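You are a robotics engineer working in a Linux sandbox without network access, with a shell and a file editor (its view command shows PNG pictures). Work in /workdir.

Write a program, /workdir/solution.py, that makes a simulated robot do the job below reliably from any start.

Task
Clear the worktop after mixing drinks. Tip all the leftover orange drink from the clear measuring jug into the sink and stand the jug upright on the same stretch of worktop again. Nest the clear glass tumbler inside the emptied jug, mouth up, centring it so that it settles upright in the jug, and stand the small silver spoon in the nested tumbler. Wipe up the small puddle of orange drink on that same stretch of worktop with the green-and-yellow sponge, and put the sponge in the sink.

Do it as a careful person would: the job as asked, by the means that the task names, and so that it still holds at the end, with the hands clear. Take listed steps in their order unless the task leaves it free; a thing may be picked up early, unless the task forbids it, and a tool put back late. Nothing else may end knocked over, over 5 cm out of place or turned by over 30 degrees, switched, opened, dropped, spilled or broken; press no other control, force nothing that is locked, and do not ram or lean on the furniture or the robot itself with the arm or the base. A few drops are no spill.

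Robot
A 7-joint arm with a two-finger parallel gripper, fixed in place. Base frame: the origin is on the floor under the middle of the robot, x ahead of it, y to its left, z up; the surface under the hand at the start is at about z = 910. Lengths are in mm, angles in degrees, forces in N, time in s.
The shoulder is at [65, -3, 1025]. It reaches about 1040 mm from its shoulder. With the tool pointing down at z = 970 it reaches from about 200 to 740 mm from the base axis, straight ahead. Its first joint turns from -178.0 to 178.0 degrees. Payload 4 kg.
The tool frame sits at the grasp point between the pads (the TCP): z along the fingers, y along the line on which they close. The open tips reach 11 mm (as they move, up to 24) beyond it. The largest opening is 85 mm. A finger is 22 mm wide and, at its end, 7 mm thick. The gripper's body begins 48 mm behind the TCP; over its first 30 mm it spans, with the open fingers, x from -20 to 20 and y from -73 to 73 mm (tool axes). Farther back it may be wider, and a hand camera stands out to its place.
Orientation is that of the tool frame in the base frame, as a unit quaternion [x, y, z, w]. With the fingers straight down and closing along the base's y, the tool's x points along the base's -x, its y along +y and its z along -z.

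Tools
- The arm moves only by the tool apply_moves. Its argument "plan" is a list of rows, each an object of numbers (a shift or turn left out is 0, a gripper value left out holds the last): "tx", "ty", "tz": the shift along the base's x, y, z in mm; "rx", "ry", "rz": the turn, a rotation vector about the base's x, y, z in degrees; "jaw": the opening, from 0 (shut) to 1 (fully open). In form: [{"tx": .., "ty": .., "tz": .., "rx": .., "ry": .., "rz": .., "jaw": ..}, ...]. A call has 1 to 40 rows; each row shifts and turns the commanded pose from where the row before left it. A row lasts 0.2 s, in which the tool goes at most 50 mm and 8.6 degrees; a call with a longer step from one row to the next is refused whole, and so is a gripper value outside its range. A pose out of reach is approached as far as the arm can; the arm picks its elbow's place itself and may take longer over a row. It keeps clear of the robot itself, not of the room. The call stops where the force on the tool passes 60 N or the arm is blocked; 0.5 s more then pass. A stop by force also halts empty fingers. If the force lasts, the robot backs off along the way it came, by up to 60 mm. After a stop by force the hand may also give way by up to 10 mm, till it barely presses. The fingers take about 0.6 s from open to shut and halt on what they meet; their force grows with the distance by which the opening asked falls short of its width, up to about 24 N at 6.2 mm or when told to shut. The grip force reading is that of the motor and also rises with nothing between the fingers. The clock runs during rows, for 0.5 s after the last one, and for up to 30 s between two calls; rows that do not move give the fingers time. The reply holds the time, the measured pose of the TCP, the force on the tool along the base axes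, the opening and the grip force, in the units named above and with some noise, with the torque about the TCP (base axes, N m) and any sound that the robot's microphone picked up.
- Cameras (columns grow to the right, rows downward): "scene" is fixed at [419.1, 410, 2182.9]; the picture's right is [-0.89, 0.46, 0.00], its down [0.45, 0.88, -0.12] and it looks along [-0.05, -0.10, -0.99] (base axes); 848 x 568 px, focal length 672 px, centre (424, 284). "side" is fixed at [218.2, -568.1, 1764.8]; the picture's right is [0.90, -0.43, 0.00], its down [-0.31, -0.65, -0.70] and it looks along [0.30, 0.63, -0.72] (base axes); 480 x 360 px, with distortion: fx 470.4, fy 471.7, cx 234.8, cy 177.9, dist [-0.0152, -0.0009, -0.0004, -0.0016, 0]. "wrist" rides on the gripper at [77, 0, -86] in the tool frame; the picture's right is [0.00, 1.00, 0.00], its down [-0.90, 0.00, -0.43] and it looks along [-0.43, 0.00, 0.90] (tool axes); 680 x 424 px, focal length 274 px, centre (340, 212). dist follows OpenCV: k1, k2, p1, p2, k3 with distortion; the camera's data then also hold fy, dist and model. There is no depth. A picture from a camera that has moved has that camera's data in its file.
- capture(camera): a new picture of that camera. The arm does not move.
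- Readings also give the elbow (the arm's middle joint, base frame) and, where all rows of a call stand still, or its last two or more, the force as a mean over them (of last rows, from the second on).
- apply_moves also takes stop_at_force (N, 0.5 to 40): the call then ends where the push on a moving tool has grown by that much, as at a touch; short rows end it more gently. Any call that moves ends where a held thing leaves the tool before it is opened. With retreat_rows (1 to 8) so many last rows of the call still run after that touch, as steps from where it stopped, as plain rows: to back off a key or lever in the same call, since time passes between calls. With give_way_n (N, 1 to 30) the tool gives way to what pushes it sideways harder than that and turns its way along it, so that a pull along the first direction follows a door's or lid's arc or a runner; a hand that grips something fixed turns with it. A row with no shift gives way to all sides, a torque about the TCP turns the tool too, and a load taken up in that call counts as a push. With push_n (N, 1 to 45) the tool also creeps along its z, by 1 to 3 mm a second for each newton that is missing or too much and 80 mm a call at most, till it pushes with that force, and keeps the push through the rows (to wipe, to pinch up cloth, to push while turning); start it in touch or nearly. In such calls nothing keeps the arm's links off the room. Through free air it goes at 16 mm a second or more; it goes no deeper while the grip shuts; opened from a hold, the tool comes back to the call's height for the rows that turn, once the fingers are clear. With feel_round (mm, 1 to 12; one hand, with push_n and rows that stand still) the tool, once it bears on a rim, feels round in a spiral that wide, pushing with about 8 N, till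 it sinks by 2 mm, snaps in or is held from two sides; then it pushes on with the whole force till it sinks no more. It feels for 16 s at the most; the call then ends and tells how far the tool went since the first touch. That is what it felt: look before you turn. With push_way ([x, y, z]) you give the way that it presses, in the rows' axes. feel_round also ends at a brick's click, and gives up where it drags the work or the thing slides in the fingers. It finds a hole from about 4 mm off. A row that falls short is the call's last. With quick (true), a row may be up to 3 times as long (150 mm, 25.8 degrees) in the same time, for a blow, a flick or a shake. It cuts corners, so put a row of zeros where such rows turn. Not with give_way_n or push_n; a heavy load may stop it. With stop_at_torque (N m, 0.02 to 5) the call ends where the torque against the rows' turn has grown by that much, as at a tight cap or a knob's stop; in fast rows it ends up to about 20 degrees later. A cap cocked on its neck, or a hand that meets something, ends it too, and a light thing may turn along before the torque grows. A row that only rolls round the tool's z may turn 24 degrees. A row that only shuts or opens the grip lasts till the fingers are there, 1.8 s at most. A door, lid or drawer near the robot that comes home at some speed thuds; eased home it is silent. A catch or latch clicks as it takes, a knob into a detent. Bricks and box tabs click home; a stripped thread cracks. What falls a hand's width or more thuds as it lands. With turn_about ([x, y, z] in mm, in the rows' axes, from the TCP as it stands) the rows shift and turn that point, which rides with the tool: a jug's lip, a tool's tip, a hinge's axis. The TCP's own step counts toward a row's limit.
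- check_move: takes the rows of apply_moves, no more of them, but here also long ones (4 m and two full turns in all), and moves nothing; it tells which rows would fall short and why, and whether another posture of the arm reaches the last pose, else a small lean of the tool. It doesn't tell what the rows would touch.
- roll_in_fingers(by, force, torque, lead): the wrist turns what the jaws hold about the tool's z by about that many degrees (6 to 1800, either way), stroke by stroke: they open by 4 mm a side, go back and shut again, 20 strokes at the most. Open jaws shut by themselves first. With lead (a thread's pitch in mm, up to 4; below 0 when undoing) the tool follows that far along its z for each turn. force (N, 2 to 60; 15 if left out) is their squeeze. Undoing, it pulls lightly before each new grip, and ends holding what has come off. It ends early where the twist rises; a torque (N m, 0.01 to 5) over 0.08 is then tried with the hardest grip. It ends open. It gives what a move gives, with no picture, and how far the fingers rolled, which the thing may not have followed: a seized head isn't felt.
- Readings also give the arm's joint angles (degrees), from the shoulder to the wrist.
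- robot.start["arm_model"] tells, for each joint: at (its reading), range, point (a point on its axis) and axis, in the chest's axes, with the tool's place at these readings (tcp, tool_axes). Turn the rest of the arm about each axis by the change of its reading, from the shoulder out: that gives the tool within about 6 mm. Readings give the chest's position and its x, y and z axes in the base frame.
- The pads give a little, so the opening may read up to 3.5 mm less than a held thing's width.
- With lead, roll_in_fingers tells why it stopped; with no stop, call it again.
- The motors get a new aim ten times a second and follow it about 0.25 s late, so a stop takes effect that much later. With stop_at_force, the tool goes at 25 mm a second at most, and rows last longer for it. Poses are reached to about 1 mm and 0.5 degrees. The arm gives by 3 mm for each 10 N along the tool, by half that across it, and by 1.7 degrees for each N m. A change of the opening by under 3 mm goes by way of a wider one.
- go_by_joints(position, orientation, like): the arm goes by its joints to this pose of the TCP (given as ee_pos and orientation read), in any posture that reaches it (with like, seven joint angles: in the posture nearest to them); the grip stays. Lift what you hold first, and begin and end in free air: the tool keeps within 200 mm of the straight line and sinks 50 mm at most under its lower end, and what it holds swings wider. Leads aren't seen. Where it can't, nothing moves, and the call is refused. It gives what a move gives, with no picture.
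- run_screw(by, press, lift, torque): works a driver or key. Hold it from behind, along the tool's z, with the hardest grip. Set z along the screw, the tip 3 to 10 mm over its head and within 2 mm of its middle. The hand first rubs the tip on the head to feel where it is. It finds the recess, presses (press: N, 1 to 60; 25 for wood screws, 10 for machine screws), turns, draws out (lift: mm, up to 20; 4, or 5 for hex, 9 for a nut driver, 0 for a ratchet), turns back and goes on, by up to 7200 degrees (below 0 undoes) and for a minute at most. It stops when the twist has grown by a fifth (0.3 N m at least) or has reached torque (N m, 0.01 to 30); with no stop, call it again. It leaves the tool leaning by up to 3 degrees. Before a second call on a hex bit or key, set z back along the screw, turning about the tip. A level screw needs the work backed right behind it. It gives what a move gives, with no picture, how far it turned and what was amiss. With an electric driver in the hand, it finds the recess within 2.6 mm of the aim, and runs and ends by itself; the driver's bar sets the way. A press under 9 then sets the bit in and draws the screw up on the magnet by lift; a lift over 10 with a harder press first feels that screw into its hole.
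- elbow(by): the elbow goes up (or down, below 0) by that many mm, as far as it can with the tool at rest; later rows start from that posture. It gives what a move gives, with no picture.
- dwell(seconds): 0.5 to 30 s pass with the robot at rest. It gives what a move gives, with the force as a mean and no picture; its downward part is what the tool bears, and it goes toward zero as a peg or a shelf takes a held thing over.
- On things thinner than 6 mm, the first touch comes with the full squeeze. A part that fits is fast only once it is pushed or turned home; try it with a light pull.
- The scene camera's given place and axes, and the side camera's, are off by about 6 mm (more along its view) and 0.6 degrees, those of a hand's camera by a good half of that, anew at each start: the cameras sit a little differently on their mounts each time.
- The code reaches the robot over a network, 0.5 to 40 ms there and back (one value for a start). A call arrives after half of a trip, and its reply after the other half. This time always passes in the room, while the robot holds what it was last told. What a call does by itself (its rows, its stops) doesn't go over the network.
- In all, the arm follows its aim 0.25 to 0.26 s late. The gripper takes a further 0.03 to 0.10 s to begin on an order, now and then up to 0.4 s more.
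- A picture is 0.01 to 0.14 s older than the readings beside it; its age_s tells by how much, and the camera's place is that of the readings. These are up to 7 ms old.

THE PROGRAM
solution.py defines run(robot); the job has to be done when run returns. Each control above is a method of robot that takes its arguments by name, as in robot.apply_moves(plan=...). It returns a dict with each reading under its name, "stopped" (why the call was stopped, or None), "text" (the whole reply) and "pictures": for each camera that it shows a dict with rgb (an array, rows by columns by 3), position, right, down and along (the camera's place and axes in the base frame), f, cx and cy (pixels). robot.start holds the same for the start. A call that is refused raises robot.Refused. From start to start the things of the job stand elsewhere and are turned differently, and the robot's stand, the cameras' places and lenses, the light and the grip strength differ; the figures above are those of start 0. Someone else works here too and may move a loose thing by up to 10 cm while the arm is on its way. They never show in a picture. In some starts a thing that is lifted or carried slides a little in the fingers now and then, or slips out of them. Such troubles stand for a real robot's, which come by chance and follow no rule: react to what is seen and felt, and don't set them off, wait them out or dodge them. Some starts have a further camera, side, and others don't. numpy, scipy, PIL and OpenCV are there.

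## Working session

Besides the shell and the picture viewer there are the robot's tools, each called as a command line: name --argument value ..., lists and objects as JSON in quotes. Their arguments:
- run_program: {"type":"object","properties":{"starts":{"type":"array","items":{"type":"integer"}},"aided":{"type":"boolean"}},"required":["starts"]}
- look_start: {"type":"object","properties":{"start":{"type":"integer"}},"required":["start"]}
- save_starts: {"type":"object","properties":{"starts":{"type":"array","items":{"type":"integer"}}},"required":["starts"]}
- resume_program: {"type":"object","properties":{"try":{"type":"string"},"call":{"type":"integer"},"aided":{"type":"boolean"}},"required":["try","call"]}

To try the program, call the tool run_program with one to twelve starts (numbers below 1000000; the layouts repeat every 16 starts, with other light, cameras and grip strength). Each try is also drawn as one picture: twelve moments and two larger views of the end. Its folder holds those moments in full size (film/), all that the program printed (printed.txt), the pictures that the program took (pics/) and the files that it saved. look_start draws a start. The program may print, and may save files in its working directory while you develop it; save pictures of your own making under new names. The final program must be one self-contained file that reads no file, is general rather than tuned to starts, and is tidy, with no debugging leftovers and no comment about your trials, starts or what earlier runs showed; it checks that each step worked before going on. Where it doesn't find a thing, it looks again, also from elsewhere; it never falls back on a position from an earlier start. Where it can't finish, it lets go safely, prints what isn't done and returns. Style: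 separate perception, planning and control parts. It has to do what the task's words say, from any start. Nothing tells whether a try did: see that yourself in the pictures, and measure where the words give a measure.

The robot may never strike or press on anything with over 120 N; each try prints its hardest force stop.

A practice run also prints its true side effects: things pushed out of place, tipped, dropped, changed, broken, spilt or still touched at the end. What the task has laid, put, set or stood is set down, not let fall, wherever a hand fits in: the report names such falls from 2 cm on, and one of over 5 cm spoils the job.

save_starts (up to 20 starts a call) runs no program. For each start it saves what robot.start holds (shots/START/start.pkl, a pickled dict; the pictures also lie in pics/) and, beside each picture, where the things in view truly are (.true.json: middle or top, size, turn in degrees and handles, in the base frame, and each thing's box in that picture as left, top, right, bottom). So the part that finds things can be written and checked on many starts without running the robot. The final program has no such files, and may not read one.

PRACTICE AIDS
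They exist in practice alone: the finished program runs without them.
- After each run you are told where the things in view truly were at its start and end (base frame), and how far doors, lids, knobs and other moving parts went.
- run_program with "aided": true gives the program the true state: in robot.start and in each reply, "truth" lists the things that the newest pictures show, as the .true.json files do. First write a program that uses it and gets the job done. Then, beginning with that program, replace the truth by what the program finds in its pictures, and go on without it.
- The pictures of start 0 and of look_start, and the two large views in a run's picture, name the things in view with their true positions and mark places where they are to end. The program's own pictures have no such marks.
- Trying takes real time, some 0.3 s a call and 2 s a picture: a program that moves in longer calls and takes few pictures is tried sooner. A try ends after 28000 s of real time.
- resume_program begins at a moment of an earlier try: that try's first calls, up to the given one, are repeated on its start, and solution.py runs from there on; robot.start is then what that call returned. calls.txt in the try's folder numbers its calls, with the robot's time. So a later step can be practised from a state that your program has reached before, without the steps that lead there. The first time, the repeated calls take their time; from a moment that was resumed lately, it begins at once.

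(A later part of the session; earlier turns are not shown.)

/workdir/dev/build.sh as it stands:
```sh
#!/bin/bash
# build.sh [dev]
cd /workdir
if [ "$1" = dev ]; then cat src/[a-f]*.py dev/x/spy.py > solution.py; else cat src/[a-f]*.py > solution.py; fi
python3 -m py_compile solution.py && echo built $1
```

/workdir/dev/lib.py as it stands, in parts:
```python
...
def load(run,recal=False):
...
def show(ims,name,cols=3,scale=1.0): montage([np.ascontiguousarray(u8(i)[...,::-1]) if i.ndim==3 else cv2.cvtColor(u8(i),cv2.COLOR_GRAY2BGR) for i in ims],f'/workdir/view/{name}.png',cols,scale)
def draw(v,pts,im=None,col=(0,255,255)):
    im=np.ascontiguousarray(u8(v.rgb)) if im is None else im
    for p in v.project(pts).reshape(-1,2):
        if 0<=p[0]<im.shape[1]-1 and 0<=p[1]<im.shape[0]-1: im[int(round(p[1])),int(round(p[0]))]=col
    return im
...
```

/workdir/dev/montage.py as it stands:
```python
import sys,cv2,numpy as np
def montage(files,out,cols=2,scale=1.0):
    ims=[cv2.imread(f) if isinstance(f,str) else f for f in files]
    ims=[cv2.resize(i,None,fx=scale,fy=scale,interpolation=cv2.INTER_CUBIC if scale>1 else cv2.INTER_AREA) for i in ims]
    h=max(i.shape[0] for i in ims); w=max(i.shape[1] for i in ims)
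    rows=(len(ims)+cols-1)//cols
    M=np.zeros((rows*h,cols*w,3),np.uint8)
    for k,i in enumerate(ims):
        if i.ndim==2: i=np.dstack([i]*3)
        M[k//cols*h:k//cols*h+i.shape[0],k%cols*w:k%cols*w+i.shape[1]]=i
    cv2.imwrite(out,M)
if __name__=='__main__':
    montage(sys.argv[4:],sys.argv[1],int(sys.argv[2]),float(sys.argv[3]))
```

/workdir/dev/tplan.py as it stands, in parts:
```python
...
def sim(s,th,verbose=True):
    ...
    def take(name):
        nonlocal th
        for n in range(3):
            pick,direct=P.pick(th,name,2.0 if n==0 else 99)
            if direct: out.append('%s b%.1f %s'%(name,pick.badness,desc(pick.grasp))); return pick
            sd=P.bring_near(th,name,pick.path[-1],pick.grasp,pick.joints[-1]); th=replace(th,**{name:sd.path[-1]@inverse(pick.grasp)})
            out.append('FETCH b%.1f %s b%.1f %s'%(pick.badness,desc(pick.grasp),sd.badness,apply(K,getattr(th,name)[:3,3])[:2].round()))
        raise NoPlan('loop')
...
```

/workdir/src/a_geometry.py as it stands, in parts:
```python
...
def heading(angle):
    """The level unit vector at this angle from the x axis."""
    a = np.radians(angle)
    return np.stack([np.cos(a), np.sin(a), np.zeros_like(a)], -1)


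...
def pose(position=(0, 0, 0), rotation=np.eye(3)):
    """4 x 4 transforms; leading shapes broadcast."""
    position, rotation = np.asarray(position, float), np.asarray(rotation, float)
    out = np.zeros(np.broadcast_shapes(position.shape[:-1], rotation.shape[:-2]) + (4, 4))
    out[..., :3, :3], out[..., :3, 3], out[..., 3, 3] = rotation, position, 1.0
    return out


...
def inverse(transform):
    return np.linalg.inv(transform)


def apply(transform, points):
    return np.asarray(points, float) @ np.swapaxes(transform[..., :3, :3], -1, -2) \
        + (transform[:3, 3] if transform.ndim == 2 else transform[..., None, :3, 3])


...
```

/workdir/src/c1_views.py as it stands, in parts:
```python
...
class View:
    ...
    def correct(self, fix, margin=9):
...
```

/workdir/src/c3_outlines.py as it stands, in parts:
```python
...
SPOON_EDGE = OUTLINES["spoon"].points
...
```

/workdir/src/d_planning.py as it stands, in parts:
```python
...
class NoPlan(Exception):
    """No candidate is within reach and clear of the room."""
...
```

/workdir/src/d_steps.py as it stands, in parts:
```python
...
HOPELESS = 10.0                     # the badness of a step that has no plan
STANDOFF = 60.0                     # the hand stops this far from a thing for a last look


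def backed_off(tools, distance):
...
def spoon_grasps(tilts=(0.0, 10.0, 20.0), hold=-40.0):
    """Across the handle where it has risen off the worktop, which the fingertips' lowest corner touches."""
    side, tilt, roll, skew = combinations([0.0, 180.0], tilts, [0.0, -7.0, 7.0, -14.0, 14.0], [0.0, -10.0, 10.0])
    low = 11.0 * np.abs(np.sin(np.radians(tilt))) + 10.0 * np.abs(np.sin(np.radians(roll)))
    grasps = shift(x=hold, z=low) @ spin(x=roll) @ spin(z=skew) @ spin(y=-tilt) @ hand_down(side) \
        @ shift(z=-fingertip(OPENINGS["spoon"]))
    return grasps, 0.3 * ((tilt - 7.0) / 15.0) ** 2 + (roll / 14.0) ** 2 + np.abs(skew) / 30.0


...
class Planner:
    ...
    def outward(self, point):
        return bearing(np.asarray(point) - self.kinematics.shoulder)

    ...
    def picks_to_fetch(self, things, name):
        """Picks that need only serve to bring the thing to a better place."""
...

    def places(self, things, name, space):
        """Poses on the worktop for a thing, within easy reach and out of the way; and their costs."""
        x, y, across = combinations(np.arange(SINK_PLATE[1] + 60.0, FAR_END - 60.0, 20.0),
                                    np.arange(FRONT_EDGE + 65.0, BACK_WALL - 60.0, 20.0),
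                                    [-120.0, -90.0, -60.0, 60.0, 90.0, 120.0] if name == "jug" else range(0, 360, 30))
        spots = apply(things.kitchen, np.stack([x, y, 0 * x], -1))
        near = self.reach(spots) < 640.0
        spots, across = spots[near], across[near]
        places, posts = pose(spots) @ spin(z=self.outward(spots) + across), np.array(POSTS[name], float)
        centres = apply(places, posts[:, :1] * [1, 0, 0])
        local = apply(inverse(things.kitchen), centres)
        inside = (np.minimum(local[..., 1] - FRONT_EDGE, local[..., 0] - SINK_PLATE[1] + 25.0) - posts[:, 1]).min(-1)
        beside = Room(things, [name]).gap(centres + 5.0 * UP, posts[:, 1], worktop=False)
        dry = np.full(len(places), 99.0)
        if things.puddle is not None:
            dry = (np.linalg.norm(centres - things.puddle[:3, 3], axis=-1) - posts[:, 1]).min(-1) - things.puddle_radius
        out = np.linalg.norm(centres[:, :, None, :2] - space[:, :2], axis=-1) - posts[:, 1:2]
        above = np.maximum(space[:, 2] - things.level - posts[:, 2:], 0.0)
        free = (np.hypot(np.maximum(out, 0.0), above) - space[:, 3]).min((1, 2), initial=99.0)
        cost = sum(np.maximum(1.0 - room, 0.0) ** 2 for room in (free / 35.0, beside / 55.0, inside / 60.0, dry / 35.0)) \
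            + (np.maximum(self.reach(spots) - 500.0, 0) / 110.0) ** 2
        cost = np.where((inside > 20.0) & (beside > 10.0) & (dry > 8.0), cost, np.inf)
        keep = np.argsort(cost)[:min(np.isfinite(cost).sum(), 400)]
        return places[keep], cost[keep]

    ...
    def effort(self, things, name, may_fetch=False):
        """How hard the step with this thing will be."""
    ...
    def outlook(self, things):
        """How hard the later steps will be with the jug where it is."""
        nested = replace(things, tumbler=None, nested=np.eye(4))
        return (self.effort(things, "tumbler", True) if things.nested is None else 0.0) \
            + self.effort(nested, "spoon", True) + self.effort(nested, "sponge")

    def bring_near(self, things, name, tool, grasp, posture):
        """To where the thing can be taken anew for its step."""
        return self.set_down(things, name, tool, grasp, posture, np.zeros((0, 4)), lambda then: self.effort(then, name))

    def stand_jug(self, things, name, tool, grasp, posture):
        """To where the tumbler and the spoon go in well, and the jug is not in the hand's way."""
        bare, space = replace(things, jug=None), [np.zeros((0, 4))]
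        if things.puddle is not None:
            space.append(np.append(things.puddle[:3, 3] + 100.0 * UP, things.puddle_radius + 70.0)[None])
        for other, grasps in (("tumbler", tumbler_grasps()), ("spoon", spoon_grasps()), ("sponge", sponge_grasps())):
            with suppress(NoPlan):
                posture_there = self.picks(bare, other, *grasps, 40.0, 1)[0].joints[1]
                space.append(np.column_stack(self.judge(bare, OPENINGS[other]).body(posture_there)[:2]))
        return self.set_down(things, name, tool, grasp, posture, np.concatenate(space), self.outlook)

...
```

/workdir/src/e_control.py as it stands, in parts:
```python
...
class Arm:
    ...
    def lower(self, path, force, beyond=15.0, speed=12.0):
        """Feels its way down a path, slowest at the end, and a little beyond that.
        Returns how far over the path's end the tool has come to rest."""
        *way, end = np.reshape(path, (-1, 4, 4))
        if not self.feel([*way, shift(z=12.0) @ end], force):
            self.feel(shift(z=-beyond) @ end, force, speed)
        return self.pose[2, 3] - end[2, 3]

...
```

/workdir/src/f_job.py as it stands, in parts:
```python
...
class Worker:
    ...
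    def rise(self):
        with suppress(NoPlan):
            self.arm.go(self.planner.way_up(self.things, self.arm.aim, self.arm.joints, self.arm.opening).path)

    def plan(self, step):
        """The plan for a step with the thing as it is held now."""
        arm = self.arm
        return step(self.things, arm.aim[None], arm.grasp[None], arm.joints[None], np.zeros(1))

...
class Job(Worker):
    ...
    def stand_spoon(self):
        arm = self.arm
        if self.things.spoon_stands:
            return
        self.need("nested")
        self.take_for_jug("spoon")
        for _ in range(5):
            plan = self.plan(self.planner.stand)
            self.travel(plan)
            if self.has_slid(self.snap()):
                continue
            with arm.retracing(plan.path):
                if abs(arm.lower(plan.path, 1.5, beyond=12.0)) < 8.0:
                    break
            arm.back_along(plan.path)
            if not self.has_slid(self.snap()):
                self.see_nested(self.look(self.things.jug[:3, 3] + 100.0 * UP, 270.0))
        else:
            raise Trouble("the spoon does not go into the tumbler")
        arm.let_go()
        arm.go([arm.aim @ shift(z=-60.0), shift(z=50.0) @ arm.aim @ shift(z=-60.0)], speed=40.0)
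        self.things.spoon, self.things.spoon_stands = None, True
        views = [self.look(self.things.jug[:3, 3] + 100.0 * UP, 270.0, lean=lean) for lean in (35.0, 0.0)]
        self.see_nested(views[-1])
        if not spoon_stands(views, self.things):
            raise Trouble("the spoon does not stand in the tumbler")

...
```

View /workdir/runs/013_start39/film.png

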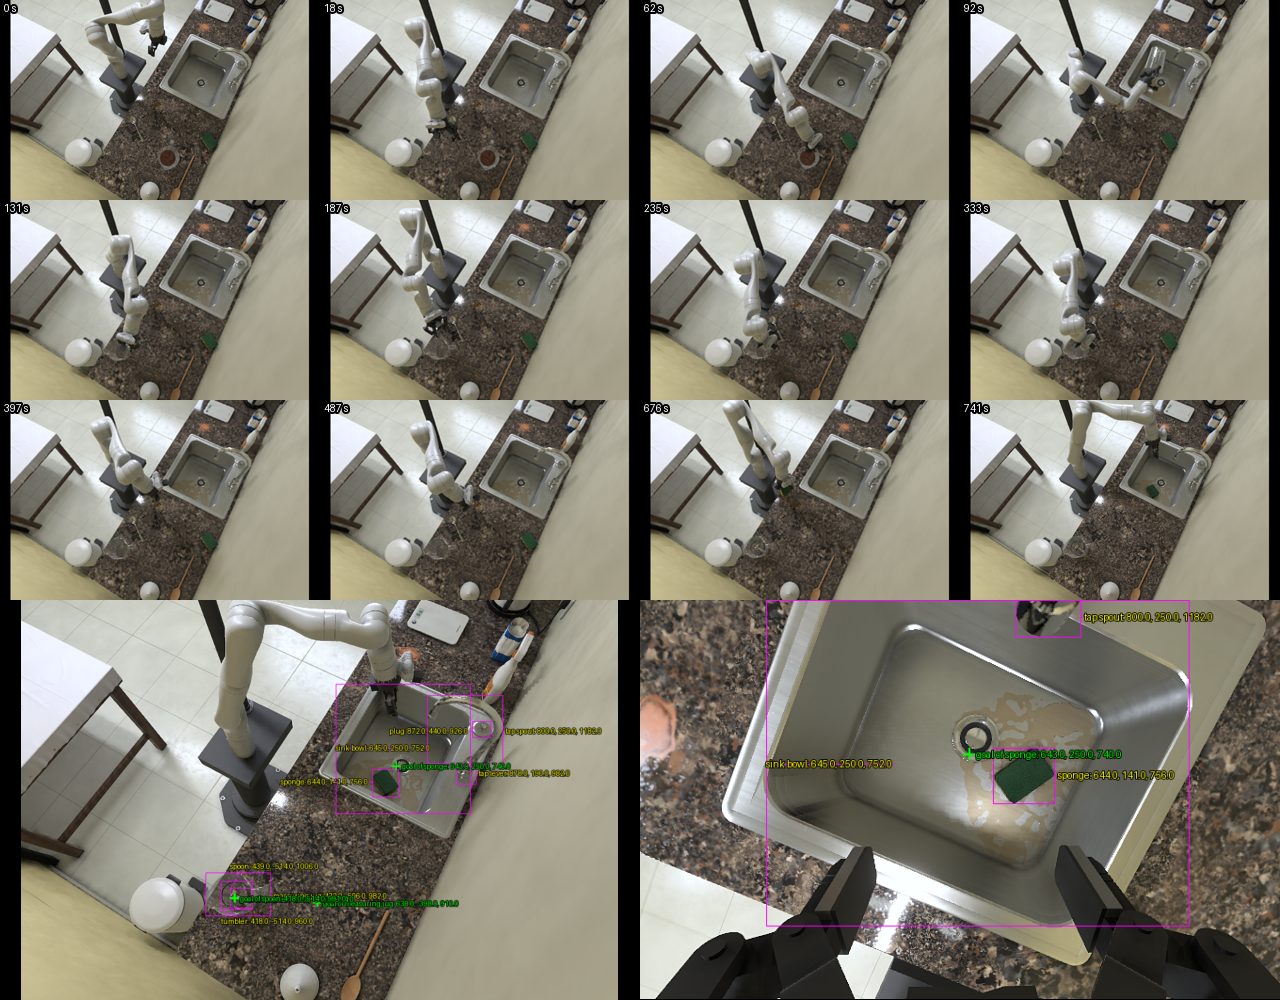

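```bash
cd /workdir && cat > dev/sub.py <<'EOF'
def sub(f,a,b):
    f='/workdir/src/'+f; s=open(f).read(); assert s.count(a)==1,(f,a,s.count(a)); open(f,'w').write(s.replace(a,b))
EOF
python3 - <<'EOF'
import sys; sys.path.insert(0,'dev')
from sub import sub
sub('d_steps.py','''        with suppress(NoPlan):
            if may_fetch:
                return 1.5 + self.picks_to_fetch(things, name)[0].badness
        return HOPELESS
''','''        with suppress(NoPlan):
            if may_fetch:
                fetching = 1.0 + self.picks_to_fetch(things, name)[0].badness
                return fetching + self.effort(replace(things, **{name: self.places(things, name)[0][0]}), name)
        return HOPELESS
''')
sub('d_steps.py','''        """How hard the later steps will be with the jug where it is."""
''','''        """How hard the later steps will be with the jug where it is, or a little farther off."""
        things = replace(things, jug=pose(8.0 * heading(self.outward(things.jug[:3, 3]))) @ things.jug)
''')
sub('d_steps.py','''    def places(self, things, name, space):
        """Poses on the worktop for a thing, within easy reach and out of the way; and their costs."""''','''    def places(self, things, name, space=NO_BALLS):
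        """Poses on the worktop for a thing, within easy reach and out of the way, also of the balls
        `space`; and their costs. The best come first."""''')
sub('d_steps.py','''        keep = np.argsort(cost)[:min(np.isfinite(cost).sum(), 400)]
''','''        if not np.isfinite(cost).any():
            raise NoPlan(f"no place for the {name}")
        keep = np.argsort(cost)[:min(np.isfinite(cost).sum(), 400)]
''')
sub('d_steps.py','posture, np.zeros((0, 4)), lambda','posture, NO_BALLS, lambda')
sub('d_steps.py','[np.zeros((0, 4))]','[NO_BALLS]')
sub('d_steps.py','''for a last look
''','''for a last look
NO_BALLS = np.zeros((0, 4))
''')
sub('f_job.py','if abs(arm.lower(plan.path, 1.5, beyond=12.0)) < 8.0:','if abs(arm.lower(plan.path, 1.5, beyond=20.0)) < 15.0:')
EOF
timeout 560 python3 dev/tplan.py 2>&1 | tail -40 | cut -c1-220
cat > dev/held.py <<'EOF'
import sys,re,glob,numpy as np
np.set_printoptions(precision=0,suppress=True)
name=sys.argv[1]
for r in sys.argv[2:]:
    L=open(sorted(glob.glob(f'/workdir/runs/*start{r}/dev.txt'))[-1]).read().split('\n'); out=[]
    for a,b in zip(L,L[1:]):
        m=re.match(r'   HELD (\w+) true centre in tool \[(.*?)\] thought \[(.*?)\] tilt (\S+)',a); k=re.match(r'   # find_in_hand \w+ score (\S+) apart (\S+) centre \[(.*?)\] turn \[(.*?)\]',b)
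        if m and k and m.group(1)==name:
            t,p,e,tn=[np.array(x.split(),float) for x in (m.group(2),m.group(3),k.group(3),k.group(4))]
            out.append('s%.0f a%.0f prior%s est%s T%s'%(float(k.group(1)),float(k.group(2)),p-t,e-t,tn))
    print(r,' | '.join(re.sub(r'\[ *','[',re.sub(r'\.? +',' ',o)).replace('.]',']') for o in out))
EOF
python3 dev/held.py spoon 32 34 35 36 37 38 39 40 41; python3 dev/held.py jug 32 34 35 36 37 38 40 41
```

```text
0 jug b0.6 t30 | stand b1.7 [ 708. -146.] r579 | tumbler b0.5 t0 | spoon b0.2 t10 | t60 | sponge b0.0 t0 t2
1 jug b0.8 t30 | stand b1.1 [ 588. -206.] r464 | tumbler b0.4 t0 | spoon b0.2 t10 | t60 | sponge b0.3 t20 t2
2 jug b0.8 t15 | stand b0.7 [ 628. -186.] r463 | tumbler b0.0 t0 | spoon b0.2 t10 | t60 | sponge b0.2 t20 t2
3 jug b0.7 t15 | stand b0.8 [ 668. -166.] r525 | tumbler b0.0 t0 | spoon b0.3 t20 | t50 | sponge b0.0 t0 t2
4 jug b1.0 t30 | stand b3.8 [368.  34.] r544 | tumbler b0.3 t10 | FETCH b0.4 t10 b0.5 [ 628. -246.] | spoon b0.2 t10 | t60 | sponge b0.0 t0 t4
5 jug b0.9 t30 | stand b3.0 [ 588. -166.] r534 | tumbler b0.3 t10 | FETCH b0.3 t7 b0.8 [ 388. -246.] | spoon b0.2 t10 | t60 | sponge b0.0 t0 t3
6 jug b0.4 t15 | stand b3.4 [ 708. -206.] r573 | FETCH b0.3 t20 b0.7 [348. -66.] | tumbler b0.5 t0 | spoon b0.2 t10 | t60 | sponge b0.7 t40 t4
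7 jug b0.6 t30 | stand b6.8 [ 748. -226.] r613 | tumbler b0.5 t0 | FETCH b0.5 t0 b0.4 [ 528. -166.] | spoon b0.4 t10 | t60 | sponge b0.7 t30 t5
8 jug b0.9 t30 | stand b2.5 [ 588. -206.] r524 | FETCH b0.6 t37 b0.2 [328. -86.] | tumbler b0.0 t0 | spoon b0.3 t20 | t50 | sponge b0.0 t0 t4
9 jug b0.7 t40 | stand b3.2 [ 788. -206.] r603 | FETCH b0.3 t20 b0.5 [ 548. -206.] | tumbler b0.5 t0 | spoon b0.2 t10 | t60 | sponge b0.0 t0 t5
10 jug b1.3 t30 | stand b2.1 [ 648. -226.] r520 | tumbler b0.1 t0 | spoon b1.4 t24 | t51 | sponge b0.1 t10 t3
11 jug b0.5 t30 | stand b0.7 [ 588. -206.] r477 | tumbler b0.0 t0 | spoon b0.2 t10 | t60 | sponge b0.1 t10 t2
12 jug b0.7 t30 | stand b1.2 [ 568. -206.] r456 | tumbler b0.1 t0 | spoon b0.2 t10 | t60 | sponge b0.2 t20 t2
13 jug b0.7 t4 | stand b0.7 [ 608. -146.] r513 | tumbler b0.0 t0 | spoon b0.2 t10 | t60 | sponge b0.2 t20 t2
14 jug b1.1 t30 | stand b2.8 [ 568. -106.] r566 | FETCH b0.5 t30 b0.9 [ 468. -226.] | tumbler b0.5 t0 | spoon b0.2 t10 | t60 | sponge b0.2 t20 t4
15 jug b1.3 t15 | stand b2.9 [348.  14.] r567 | FETCH b0.3 t20 b0.8 [ 488. -186.] | tumbler b0.5 t0 | spoon b0.2 t10 | t60 | sponge b0.6 t0 t5
32 s7 a2 prior[-1 0 -1] est[-2 0 -0] T[0 -0 0] | s7 a6 prior[-2 0 -2] est[-2 -0 -1] T[0 -1 1]
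34 s4 a44 prior[1 -0 -1] est[0 1 19] T[0 8 -1] | s4 a36 prior[0 0 -1] est[-6 -2 26] T[-0 2 1]
35 s8 a9 prior[-1 -1 -1] est[-1 -1 2] T[1 2 0] | s6 a7 prior[-2 -0 -2] est[-2 -1 -0] T[-2 -0 -0]
36 s8 a14 prior[-1 -0 -1] est[-1 1 -4] T[1 -3 -1] | s9 a20 prior[-1 0 -0] est[-1 -1 -5] T[-3 -4 2] | s8 a13 prior[-2 -1 -6] est[-1 -1 -5] T[-1 -4 0] | s8 a4 prior[-1 -0 -1] est[-1 -0 0] T[0 -0 -0] | s7 a5 prior[-1 0 -1] est[-2 0 1] T[1 -0 -0]
37 s5 a20 prior[-8 1 -0] est[-3 1 -2] T[1 4 1] | s5 a18 prior[-7 1 -0] est[1 1 11] T[0 1 0] | s7 a7 prior[-3 1 -2] est[-2 -0 1] T[0 -1 -0] | s6 a7 prior[-3 1 -1] est[-2 -0 1] T[-1 -1 -1]
38 s5 a37 prior[-6 -1 0] est[-1 -2 24] T[1 4 1] | s5 a36 prior[-5 -0 0] est[-2 1 25] T[-0 3 -2]
39 s5 a13 prior[-1 -1 -1] est[-3 0 9] T[-0 1 1] | s5 a17 prior[0 -1 -1] est[-4 -1 14] T[0 0 0]
40 s5 a19 prior[-0 -0 -0] est[-4 1 10] T[-2 -2 -0] | s5 a6 prior[-1 0 -1] est[1 1 -1] T[1 -1 0]
41 s7 a3 prior[-3 -1 -1] est[-2 -0 -0] T[-0 -0 0] | s8 a6 prior[-2 -1 -2] est[-2 0 1] T[-0 -1 0]
32 s16 a7 prior[1 -1 0] est[2 -0 -1] T[1 0 -1] | s17 a4 prior[1 -2 0] est[1 -1 -2] T[1 0 0] | s13 a12 prior[0 -1 1] est[0 -2 0] T[2 -0 2] | s15 a6 prior[1 -2 1] est[1 -1 -0] T[1 0 -0]
34 s15 a11 prior[-2 1 1] est[-1 3 0] T[-2 -0 -1] | s15 a7 prior[-2 0 1] est[-0 1 0] T[-1 0 -0] | s10 a10 prior[-2 -0 0] est[0 1 0] T[-2 0 -0] | s13 a9 prior[-2 1 1] est[-1 2 0] T[-1 -2 0]
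35 s14 a12 prior[-2 1 -0] est[-2 4 3] T[-2 -1 0] | s14 a15 prior[-3 0 0] est[-2 5 4] T[-2 -1 1] | s9 a13 prior[-2 -0 -1] est[-0 3 2] T[-2 -0 0] | s12 a16 prior[-2 -0 0] est[-4 2 4] T[-1 -3 1]
36 s15 a12 prior[0 1 0] est[-2 1 0] T[-3 0 -1] | s16 a16 prior[-0 1 0] est[-2 4 6] T[-2 -0 -2] | s11 a25 prior[-0 1 0] est[-2 -1 -2] T[-0 -4 4] | s16 a18 prior[-2 -1 -4] est[-1 0 -1] T[-2 3 0]
37 s16 a9 prior[0 2 0] est[1 2 -0] T[-2 0 0] | s14 a12 prior[-0 1 0] est[-1 3 1] T[-2 0 -1] | s9 a15 prior[-0 1 0] est[-2 -1 -4] T[0 -2 1] | s14 a14 prior[0 1 0] est[-2 -0 1] T[2 -2 -3]
38 s14 a17 prior[-2 0 0] est[-1 4 4] T[-1 -0 -3] | s15 a12 prior[-2 1 1] est[3 1 0] T[-0 0 2] | s11 a10 prior[-2 0 1] est[2 -1 -2] T[1 0 -2] | s11 a11 prior[-1 1 1] est[-0 2 2] T[1 -1 -3]
40 s16 a10 prior[-1 -1 1] est[-0 -0 2] T[0 0 3] | s17 a11 prior[0 -2 1] est[-1 -3 4] T[1 -0 2] | s13 a11 prior[-1 -1 1] est[-2 -2 3] T[1 -2 1] | s13 a8 prior[0 -1 1] est[1 1 -2] T[0 -1 1]
41 s16 a9 prior[1 -2 2] est[0 -2 2] T[2 1 1] | s14 a17 prior[0 -2 -1] est[0 -2 2] T[2 2 2] | s10 a16 prior[1 -2 -1] est[0 -3 3] T[3 0 2] | s15 a13 prior[1 -2 -0] est[1 -2 3] T[1 1 2]
```

```bash
cd /workdir && cat > dev/r5.py <<'EOF'
from lib import *
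ims=[]; keep=[]
for r in sys.argv[1:]:
    R=load('start'+r)
    for v in R.V:
        if v.k.get('held')=='spoon':
            v.correct(v.k['fix']); keep.append((r,v.tag,v.pic,v.opening,v.k['fix'],v.tcp,v.k['grasp'],v.T['spoon']))
            im=draw(v,apply(v.tcp@inverse(v.k['grasp']),SPOON_EDGE[::3])); cv2.putText(im,r+v.tag[-22:],(130,20),0,0.6,(255,255,0),1); ims.append(im[:,120:560])
pickle.dump(keep,open('/tmp/spoon_held.pkl','wb'))
show(ims,'a',5,0.85)
EOF
timeout 560 python3 dev/r5.py 32 34 35 36 37 38 39 40 41
```

```text
(no output)
```

View /workdir/view/a.png

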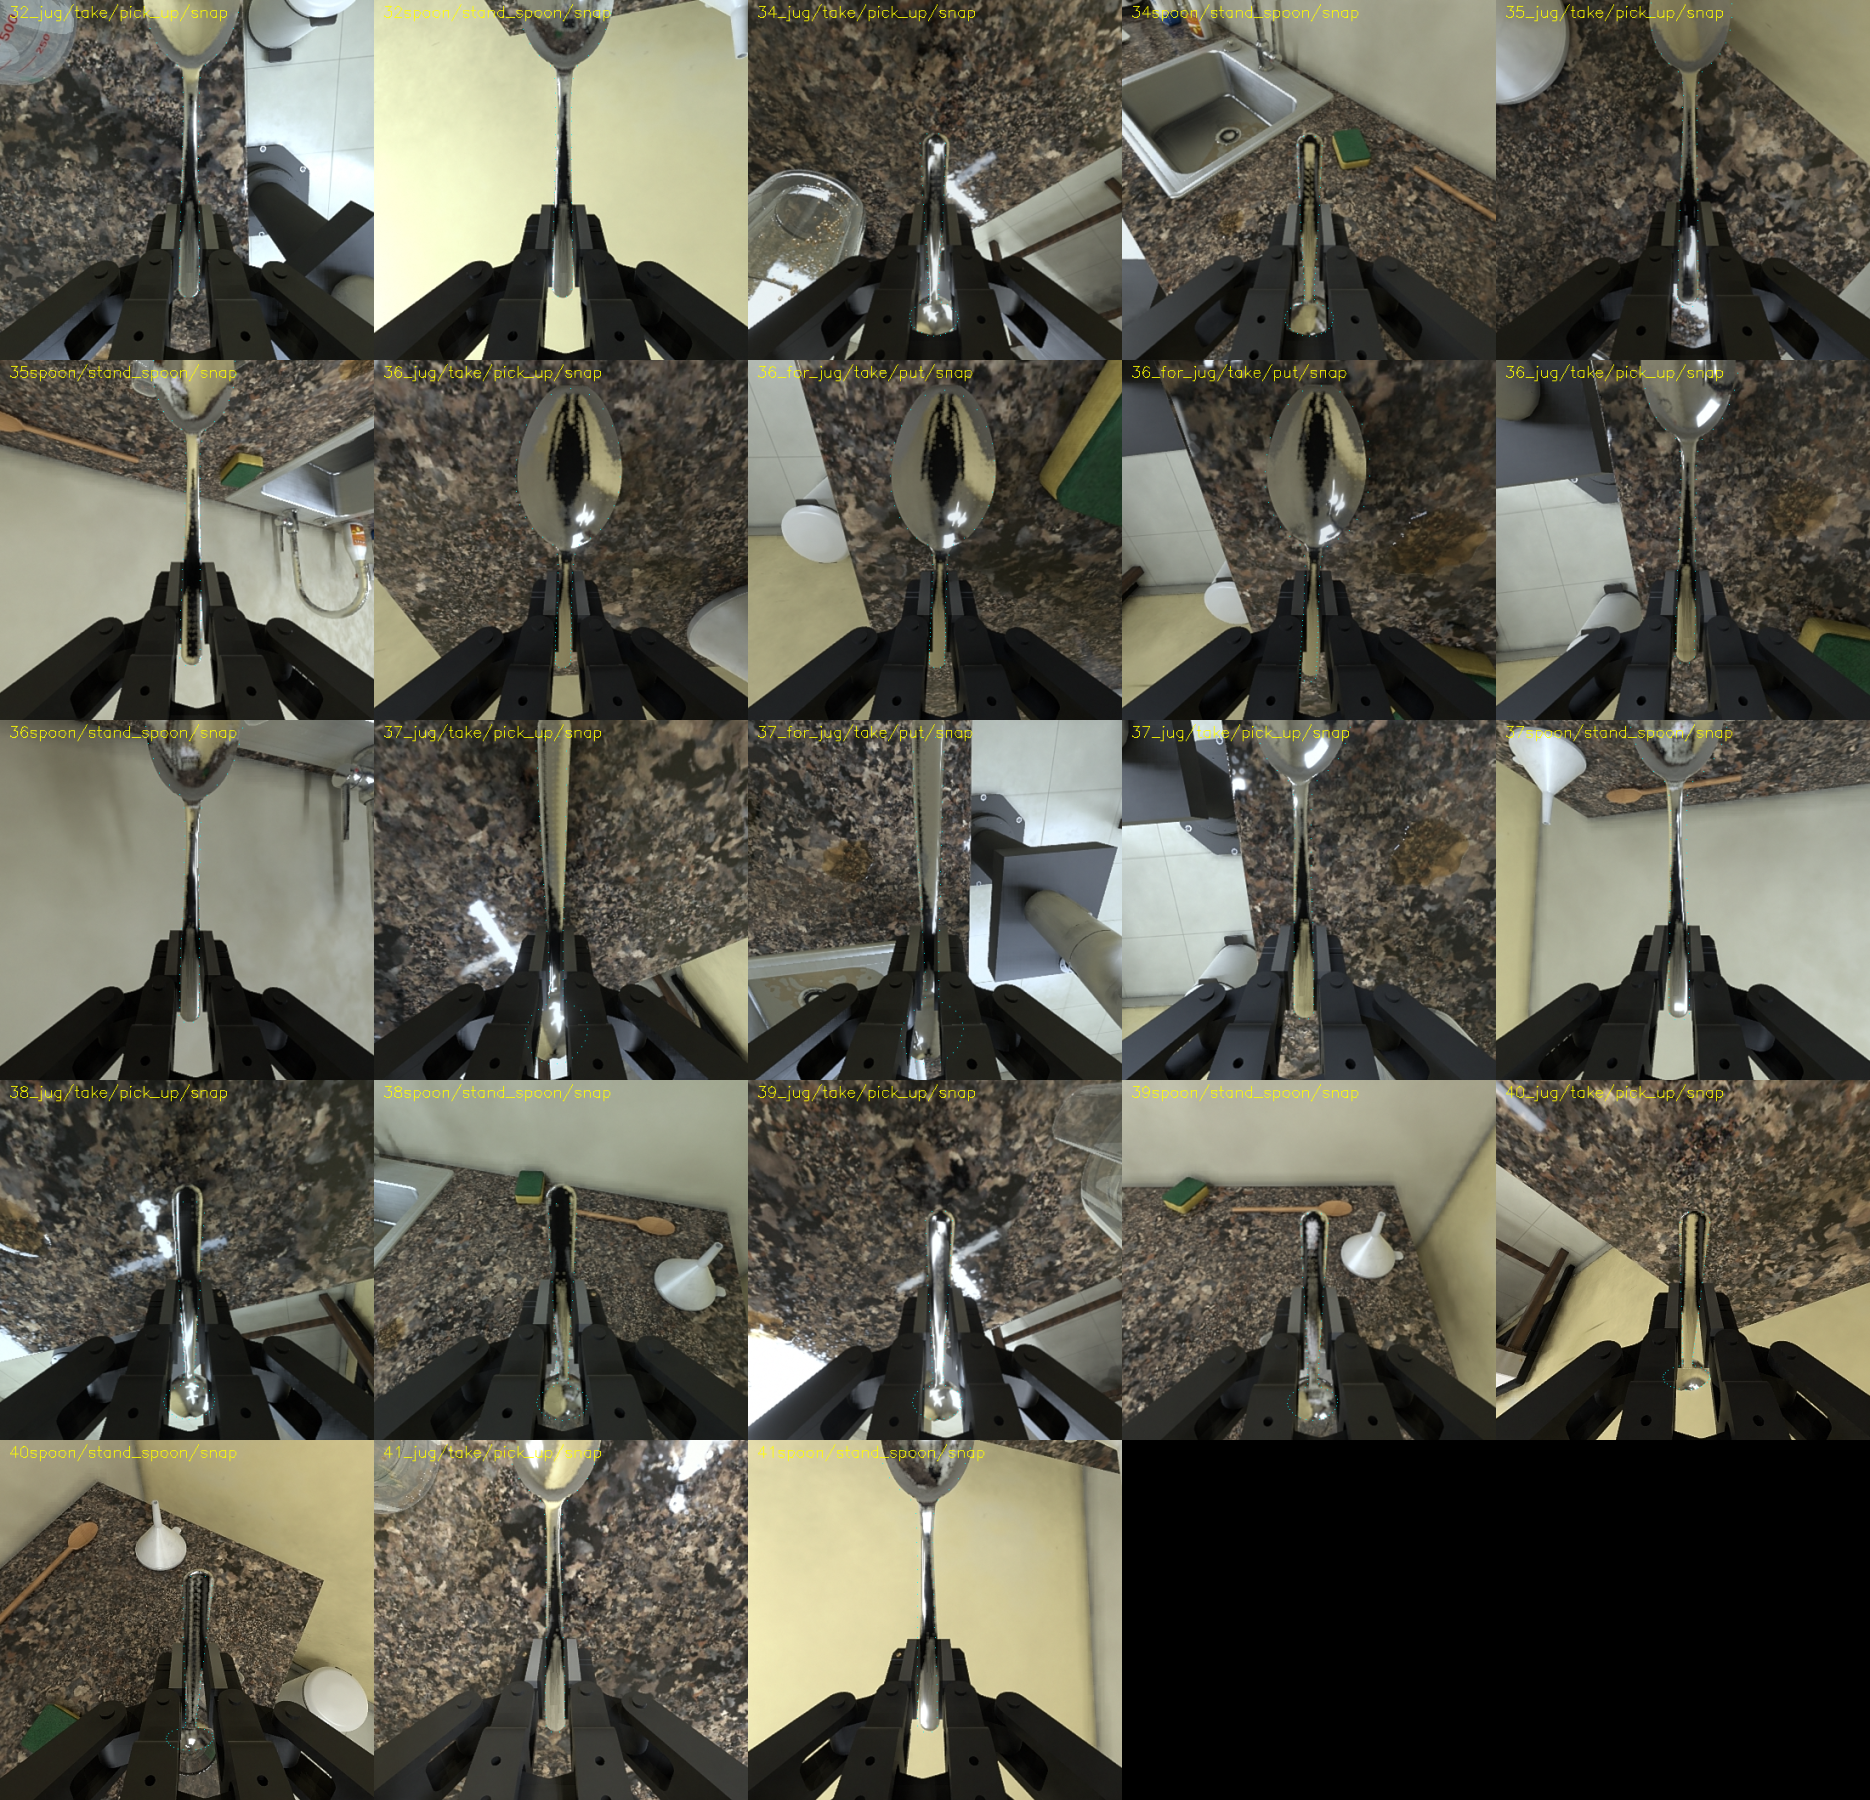

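```bash
cd /workdir && python3 - <<'EOF'
import sys; sys.path.insert(0,'dev')
from sub import sub
sub('d_steps.py','''    """Across the handle where it has risen off the worktop, which the fingertips' lowest corner touches."""''','''    """Across the handle where it has risen off the worktop, which the fingertips' lowest corner touches.
    The camera sees more of the spoon from the bowl's side."""''')
sub('d_steps.py','+ (roll / 14.0) ** 2 + np.abs(skew) / 30.0','+ (roll / 14.0) ** 2 + np.abs(skew) / 30.0 + side / 300.0')
EOF
sed -i "s/out.append('%s b%.1f %s'%(name,pick.badness,desc(pick.grasp)))/out.append('%s b%.1f %s'%(name,pick.badness,desc(pick.grasp))+(' CAM%+d'%np.sign(pick.grasp[0,0]) if name=='spoon' else ''))/" dev/tplan.py
timeout 560 python3 dev/tplan.py 2>&1 | tail -40 | cut -c1-220; dev/build.sh dev
```

```text
0 jug b0.6 t30 | stand b1.7 [ 708. -146.] r579 | tumbler b0.5 t0 | spoon b0.2 t10 CAM+1 | t60 | sponge b0.0 t0 t1
1 jug b0.8 t30 | stand b1.1 [ 588. -206.] r464 | tumbler b0.4 t0 | spoon b0.2 t10 CAM+1 | t60 | sponge b0.3 t20 t1
2 jug b0.8 t15 | stand b1.3 [ 628. -186.] r463 | tumbler b0.0 t0 | spoon b0.8 t10 CAM-1 | t60 | sponge b0.2 t20 t2
3 jug b0.7 t15 | stand b0.8 [ 668. -166.] r525 | tumbler b0.0 t0 | spoon b0.3 t20 CAM+1 | t50 | sponge b0.0 t0 t1
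4 jug b1.0 t30 | stand b4.1 [368.  34.] r544 | tumbler b0.3 t10 | FETCH b0.4 t10 b0.6 [ 628. -246.] | spoon b0.3 t10 CAM+1 | t60 | sponge b0.0 t0 t2
5 jug b0.9 t30 | stand b3.5 [ 588. -166.] r534 | tumbler b0.3 t10 | FETCH b0.3 t7 b0.8 [ 388. -246.] | spoon b0.2 t10 CAM+1 | t60 | sponge b0.0 t0 t2
6 jug b0.4 t15 | stand b4.0 [ 708. -206.] r573 | FETCH b0.3 t20 b0.7 [348. -66.] | tumbler b0.5 t0 | spoon b0.8 t11 CAM+1 | t60 | sponge b0.7 t40 t3
7 jug b0.6 t30 | stand b6.9 [548. -86.] r580 | tumbler b0.5 t0 | FETCH b0.9 t7 b0.9 [ 428. -246.] | spoon b0.3 t10 CAM+1 | t60 | sponge b0.9 t30 t4
8 jug b0.9 t30 | stand b2.5 [ 588. -206.] r524 | FETCH b0.6 t37 b0.2 [328. -86.] | tumbler b0.0 t0 | spoon b0.3 t20 CAM+1 | t50 | sponge b0.0 t0 t3
9 jug b0.7 t40 | stand b3.2 [ 788. -206.] r603 | FETCH b0.3 t20 b0.5 [ 548. -206.] | tumbler b0.5 t0 | spoon b0.2 t10 CAM+1 | t60 | sponge b0.0 t0 t3
10 jug b1.3 t30 | stand b2.1 [ 648. -226.] r520 | tumbler b0.1 t0 | spoon b1.4 t24 CAM+1 | t51 | sponge b0.1 t10 t2
11 jug b0.5 t30 | stand b0.7 [ 588. -206.] r477 | tumbler b0.0 t0 | spoon b0.2 t10 CAM+1 | t60 | sponge b0.1 t10 t1
12 jug b0.7 t30 | stand b1.2 [ 568. -206.] r456 | tumbler b0.1 t0 | spoon b0.2 t10 CAM+1 | t60 | sponge b0.2 t20 t1
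13 jug b0.7 t4 | stand b0.7 [ 608. -146.] r513 | tumbler b0.0 t0 | spoon b0.2 t10 CAM+1 | t60 | sponge b0.2 t20 t1
14 jug b1.1 t30 | stand b2.8 [ 568. -106.] r566 | FETCH b0.5 t30 b0.9 [ 468. -226.] | tumbler b0.5 t0 | spoon b0.2 t10 CAM+1 | t60 | sponge b0.2 t20 t4
15 jug b1.3 t15 | stand b2.9 [348.  14.] r567 | FETCH b0.3 t20 b0.8 [ 488. -186.] | tumbler b0.5 t0 | spoon b0.2 t10 CAM+1 | t60 | sponge b0.6 t0 t3
built dev
```

run_program --starts '[42,43,44,45,46,47]' --aided true

```text
start 42: the program ran to its end; ended at 333 s after 153 calls; force stops 0; side effects: none; picture: runs/014_start42/film.png
truly, at the start (base frame, mm): sponge middle [663.0, 288.0, 926.0]; sink bowl inside top [278.0, 561.0, 740.0], turned -45.0 degrees; measuring jug middle [795.0, 145.0, 982.0], turned -45.0 degrees; sink bowl middle [279.0, 562.0, 752.0], turned -45.0 degrees; right sink unit worktop top [732.0, 99.0, 910.0], turned -45.0 degrees; tumbler middle [660.0, 74.0, 956.0], turned 69.0 degrees; spoon middle [825.0, -203.0, 919.0], turned -82.0 degrees
truly, at the end (base frame, mm): sponge middle [330.0, 458.0, 756.0]; sink bowl inside top [278.0, 561.0, 740.0], turned -45.0 degrees; measuring jug middle [581.0, -73.0, 982.0], turned -65.0 degrees; sink bowl middle [279.0, 562.0, 752.0], turned -45.0 degrees; right sink unit worktop top [732.0, 99.0, 910.0], turned -45.0 degrees; tumbler middle [576.0, -62.0, 960.0], turned 75.0 degrees; spoon middle [596.0, -65.0, 1008.0], turned 178.0 degrees; tap spout middle [389.0, 672.0, 1182.0], turned to 0.0 degrees (shut 0.0, open 60.0); tap lever middle [486.0, 685.0, 982.0], turned to -0.0 degrees (shut 0.0, open 40.0); plug middle [305.0, 857.0, 926.0], turned -45.0 degrees
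truly, parts that move: sink unit cupboard drawer slides from 0 (shut) to 475 (open) mm: 0 at the start, 0 to 0 on the way, 0 at the end; tap spout turns from 0 (shut) to 60 (open) degrees: 0 at the start, 0 to 0 on the way, 0 at the end; tap lever turns from 0 (shut) to 40 (open) degrees: -0 at the start, -0 to -0 on the way, -0 at the end; right sink unit sink cupboard door turns from 0 (shut) to 94 (open) degrees: 0 at the start, 0 to 0 on the way, 0 at the end
undone [] clock 333.2 real 760

start 43: the program ran to its end; ended at 353 s after 156 calls; force stops 0; side effects: none; picture: runs/014_start43/film.png
truly, at the start (base frame, mm): sponge middle [696.0, -236.0, 926.0]; sink bowl inside top [543.0, 200.0, 740.0], turned -90.0 degrees; measuring jug middle [595.0, -471.0, 982.0], turned 92.0 degrees; sink bowl middle [544.0, 200.0, 752.0], turned -90.0 degrees; right sink unit worktop top [538.0, -447.0, 910.0], turned -90.0 degrees; tumbler middle [521.0, -234.0, 956.0], turned -126.0 degrees; spoon middle [365.0, -533.0, 919.0], turned -172.0 degrees
truly, at the end (base frame, mm): sponge middle [508.0, 90.0, 756.0]; sink bowl inside top [543.0, 200.0, 740.0], turned -90.0 degrees; measuring jug middle [346.0, -378.0, 982.0], turned 32.0 degrees; sink bowl middle [544.0, 200.0, 752.0], turned -90.0 degrees; right sink unit worktop top [538.0, -447.0, 910.0], turned -90.0 degrees; tumbler middle [333.0, -385.0, 960.0], turned 173.0 degrees; spoon middle [354.0, -386.0, 1006.0], turned -179.0 degrees; tap spout middle [700.0, 200.0, 1182.0], turned to 0.0 degrees (shut 0.0, open 60.0); tap lever middle [778.0, 140.0, 982.0], turned to -0.0 degrees (shut 0.0, open 40.0); plug middle [772.0, 390.0, 926.0], turned -90.0 degrees
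truly, parts that move: sink unit cupboard drawer slides from 0 (shut) to 475 (open) mm: 0 at the start, 0 to 0 on the way, 0 at the end; tap spout turns from 0 (shut) to 60 (open) degrees: 0 at the start, 0 to 0 on the way, 0 at the end; tap lever turns from 0 (shut) to 40 (open) degrees: -0 at the start, -0 to -0 on the way, -0 at the end
undone [] clock 352.9 real 779

start 44: the program ran to its end; ended at 337 s after 155 calls; force stops 0; side effects: none; picture: runs/014_start44/film.png
truly, at the start (base frame, mm): sponge middle [596.0, -50.0, 927.0]; sink bowl inside top [593.0, 250.0, 740.0], turned -90.0 degrees; measuring jug middle [666.0, -358.0, 982.0], turned -177.0 degrees; sink bowl middle [595.0, 250.0, 752.0], turned -90.0 degrees; right sink unit worktop top [588.0, -398.0, 910.0], turned -90.0 degrees; tumbler middle [606.0, -153.0, 956.0], turned -58.0 degrees; spoon middle [501.0, -393.0, 919.0], turned 67.0 degrees
truly, at the end (base frame, mm): sponge middle [559.0, 142.0, 756.0]; sink bowl inside top [593.0, 250.0, 740.0], turned -90.0 degrees; measuring jug middle [374.0, -327.0, 982.0], turned -133.0 degrees; sink bowl middle [595.0, 250.0, 752.0], turned -90.0 degrees; right sink unit worktop top [588.0, -398.0, 910.0], turned -90.0 degrees; tumbler middle [385.0, -314.0, 960.0], turned -101.0 degrees; spoon middle [380.0, -335.0, 1006.0], turned 74.0 degrees; tap spout middle [750.0, 250.0, 1182.0], turned to 0.0 degrees (shut 0.0, open 60.0); tap lever middle [828.0, 190.0, 982.0], turned to -0.0 degrees (shut 0.0, open 40.0); plug middle [822.0, 440.0, 926.0], turned -90.0 degrees
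truly, parts that move: sink unit cupboard drawer slides from 0 (shut) to 475 (open) mm: 0 at the start, 0 to 0 on the way, 0 at the end; tap spout turns from 0 (shut) to 60 (open) degrees: 0 at the start, 0 to 0 on the way, 0 at the end; tap lever turns from 0 (shut) to 40 (open) degrees: -0 at the start, -0 to -0 on the way, -0 at the end
undone [] clock 336.8 real 764

start 45: the program ran to its end; ended at 367 s after 170 calls; force stops 0; side effects: none; picture: runs/014_start45/film.png
truly, at the start (base frame, mm): sponge middle [581.0, 474.0, 926.0]; sink bowl inside top [243.0, 596.0, 740.0], turned -45.0 degrees; measuring jug middle [663.0, 242.0, 982.0], turned -124.0 degrees; sink bowl middle [244.0, 597.0, 752.0], turned -45.0 degrees; right sink unit worktop top [697.0, 135.0, 910.0], turned -45.0 degrees; tumbler middle [459.0, 349.0, 956.0], turned 26.0 degrees; spoon middle [622.0, -136.0, 919.0], turned -5.0 degrees; tap spout middle [354.0, 707.0, 1182.0], turned to 0.0 degrees (shut 0.0, open 60.0)
truly, at the end (base frame, mm): sponge middle [295.0, 493.0, 756.0]; sink bowl inside top [243.0, 596.0, 740.0], turned -45.0 degrees; measuring jug middle [581.0, 49.0, 982.0], turned -54.0 degrees; sink bowl middle [244.0, 597.0, 752.0], turned -45.0 degrees; right sink unit worktop top [697.0, 135.0, 910.0], turned -45.0 degrees; tumbler middle [571.0, 63.0, 960.0], turned 22.0 degrees; spoon middle [577.0, 43.0, 1006.0], turned 106.0 degrees; tap spout middle [354.0, 707.0, 1182.0], turned to 0.0 degrees (shut 0.0, open 60.0); tap lever middle [451.0, 720.0, 982.0], turned to -0.0 degrees (shut 0.0, open 40.0); plug middle [270.0, 892.0, 926.0], turned -45.0 degrees
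truly, parts that move: tap spout turns from 0 (shut) to 60 (open) degrees: 0 at the start, 0 to 0 on the way, 0 at the end; sink unit cupboard drawer slides from 0 (shut) to 475 (open) mm: 0 at the start, 0 to 0 on the way, 0 at the end; tap lever turns from 0 (shut) to 40 (open) degrees: -0 at the start, -0 to -0 on the way, -0 at the end
Trouble: the tumbler has moved
undone [] clock 366.8 real 823

start 46: the program ran to its end; ended at 346 s after 167 calls; force stops 0; side effects: none; picture: runs/014_start46/film.png
truly, at the start (base frame, mm): sponge middle [580.0, 407.0, 926.0]; sink bowl inside top [278.0, 631.0, 740.0], turned -45.0 degrees; measuring jug middle [777.0, 150.0, 982.0], turned -15.0 degrees; sink bowl middle [279.0, 633.0, 752.0], turned -45.0 degrees; right sink unit worktop top [732.0, 170.0, 910.0], turned -45.0 degrees; tumbler middle [701.0, 504.0, 956.0], turned -13.0 degrees; spoon middle [637.0, -9.0, 919.0], turned 15.0 degrees
truly, at the end (base frame, mm): sponge middle [329.0, 530.0, 756.0]; sink bowl inside top [278.0, 631.0, 740.0], turned -45.0 degrees; measuring jug middle [607.0, 141.0, 982.0], turned -74.0 degrees; sink bowl middle [279.0, 633.0, 752.0], turned -45.0 degrees; right sink unit worktop top [732.0, 170.0, 910.0], turned -45.0 degrees; tumbler middle [603.0, 157.0, 960.0], turned -34.0 degrees; spoon middle [618.0, 142.0, 1006.0], turned 132.0 degrees; tap spout middle [389.0, 743.0, 1182.0], turned to 0.0 degrees (shut 0.0, open 60.0); tap lever middle [486.0, 755.0, 982.0], turned to -0.0 degrees (shut 0.0, open 40.0); plug middle [305.0, 928.0, 926.0], turned -45.0 degrees
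truly, parts that move: sink unit cupboard drawer slides from 0 (shut) to 475 (open) mm: 0 at the start, 0 to 0 on the way, 0 at the end; tap spout turns from 0 (shut) to 60 (open) degrees: 0 at the start, 0 to 0 on the way, 0 at the end; tap lever turns from 0 (shut) to 40 (open) degrees: -0 at the start, -0 to -0 on the way, -0 at the end; right sink unit sink cupboard door turns from 0 (shut) to 94 (open) degrees: 0 at the start, 0 to 0 on the way, 0 at the end
undone [] clock 346.3 real 800

start 47: the program ran to its end; ended at 0 s after 1 calls; force stops 0; side effects: sponge was laid on the spill, not wiped over it; picture: runs/014_start47/film.png
truly, at the start (base frame, mm): sponge middle [558.0, -321.0, 926.0]; sink bowl inside top [593.0, 200.0, 740.0], turned -90.0 degrees; measuring jug middle [522.0, -519.0, 982.0], turned -79.0 degrees; sink bowl middle [595.0, 200.0, 752.0], turned -90.0 degrees; right sink unit worktop top [588.0, -448.0, 910.0], turned -90.0 degrees; tumbler middle [680.0, -404.0, 956.0], turned -155.0 degrees; spoon middle [324.0, -440.0, 919.0], turned 86.0 degrees; tap spout middle [750.0, 200.0, 1182.0], turned to 0.0 degrees (shut 0.0, open 60.0)
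truly, at the end (base frame, mm): sponge middle [558.0, -321.0, 926.0]; sink bowl inside top [593.0, 200.0, 740.0], turned -90.0 degrees; measuring jug middle [522.0, -519.0, 982.0], turned -79.0 degrees; sink bowl middle [595.0, 200.0, 752.0], turned -90.0 degrees; right sink unit worktop top [588.0, -448.0, 910.0], turned -90.0 degrees; tumbler middle [680.0, -404.0, 956.0], turned -155.0 degrees; spoon middle [324.0, -440.0, 919.0], turned 86.0 degrees; tap spout middle [750.0, 200.0, 1182.0], turned to 0.0 degrees (shut 0.0, open 60.0)
truly, parts that move: tap spout turns from 0 (shut) to 60 (open) degrees: 0 at the start, 0 to 0 on the way, 0 at the end
Trouble: no clear route
Trouble: no clear route
Trouble: no clear route
Trouble: no clear route
Trouble: no clear route
Trouble: no clear route
Trouble: no clear route
Trouble: no clear route
Trouble: no clear route
Trouble: no clear route
Trouble: no clear route
Trouble: no clear route
Trouble: no clear route
Trouble: no clear route
Trouble: no clear route
Trouble: no clear route
undone ['tip the drink into the sink', 'stand the jug on the worktop', 'nest the tumbler in the jug', 'stand the spoon in the tumbler', 'wipe up the puddle', 'put the sponge in the sink'] clock 0.0 real 4
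```

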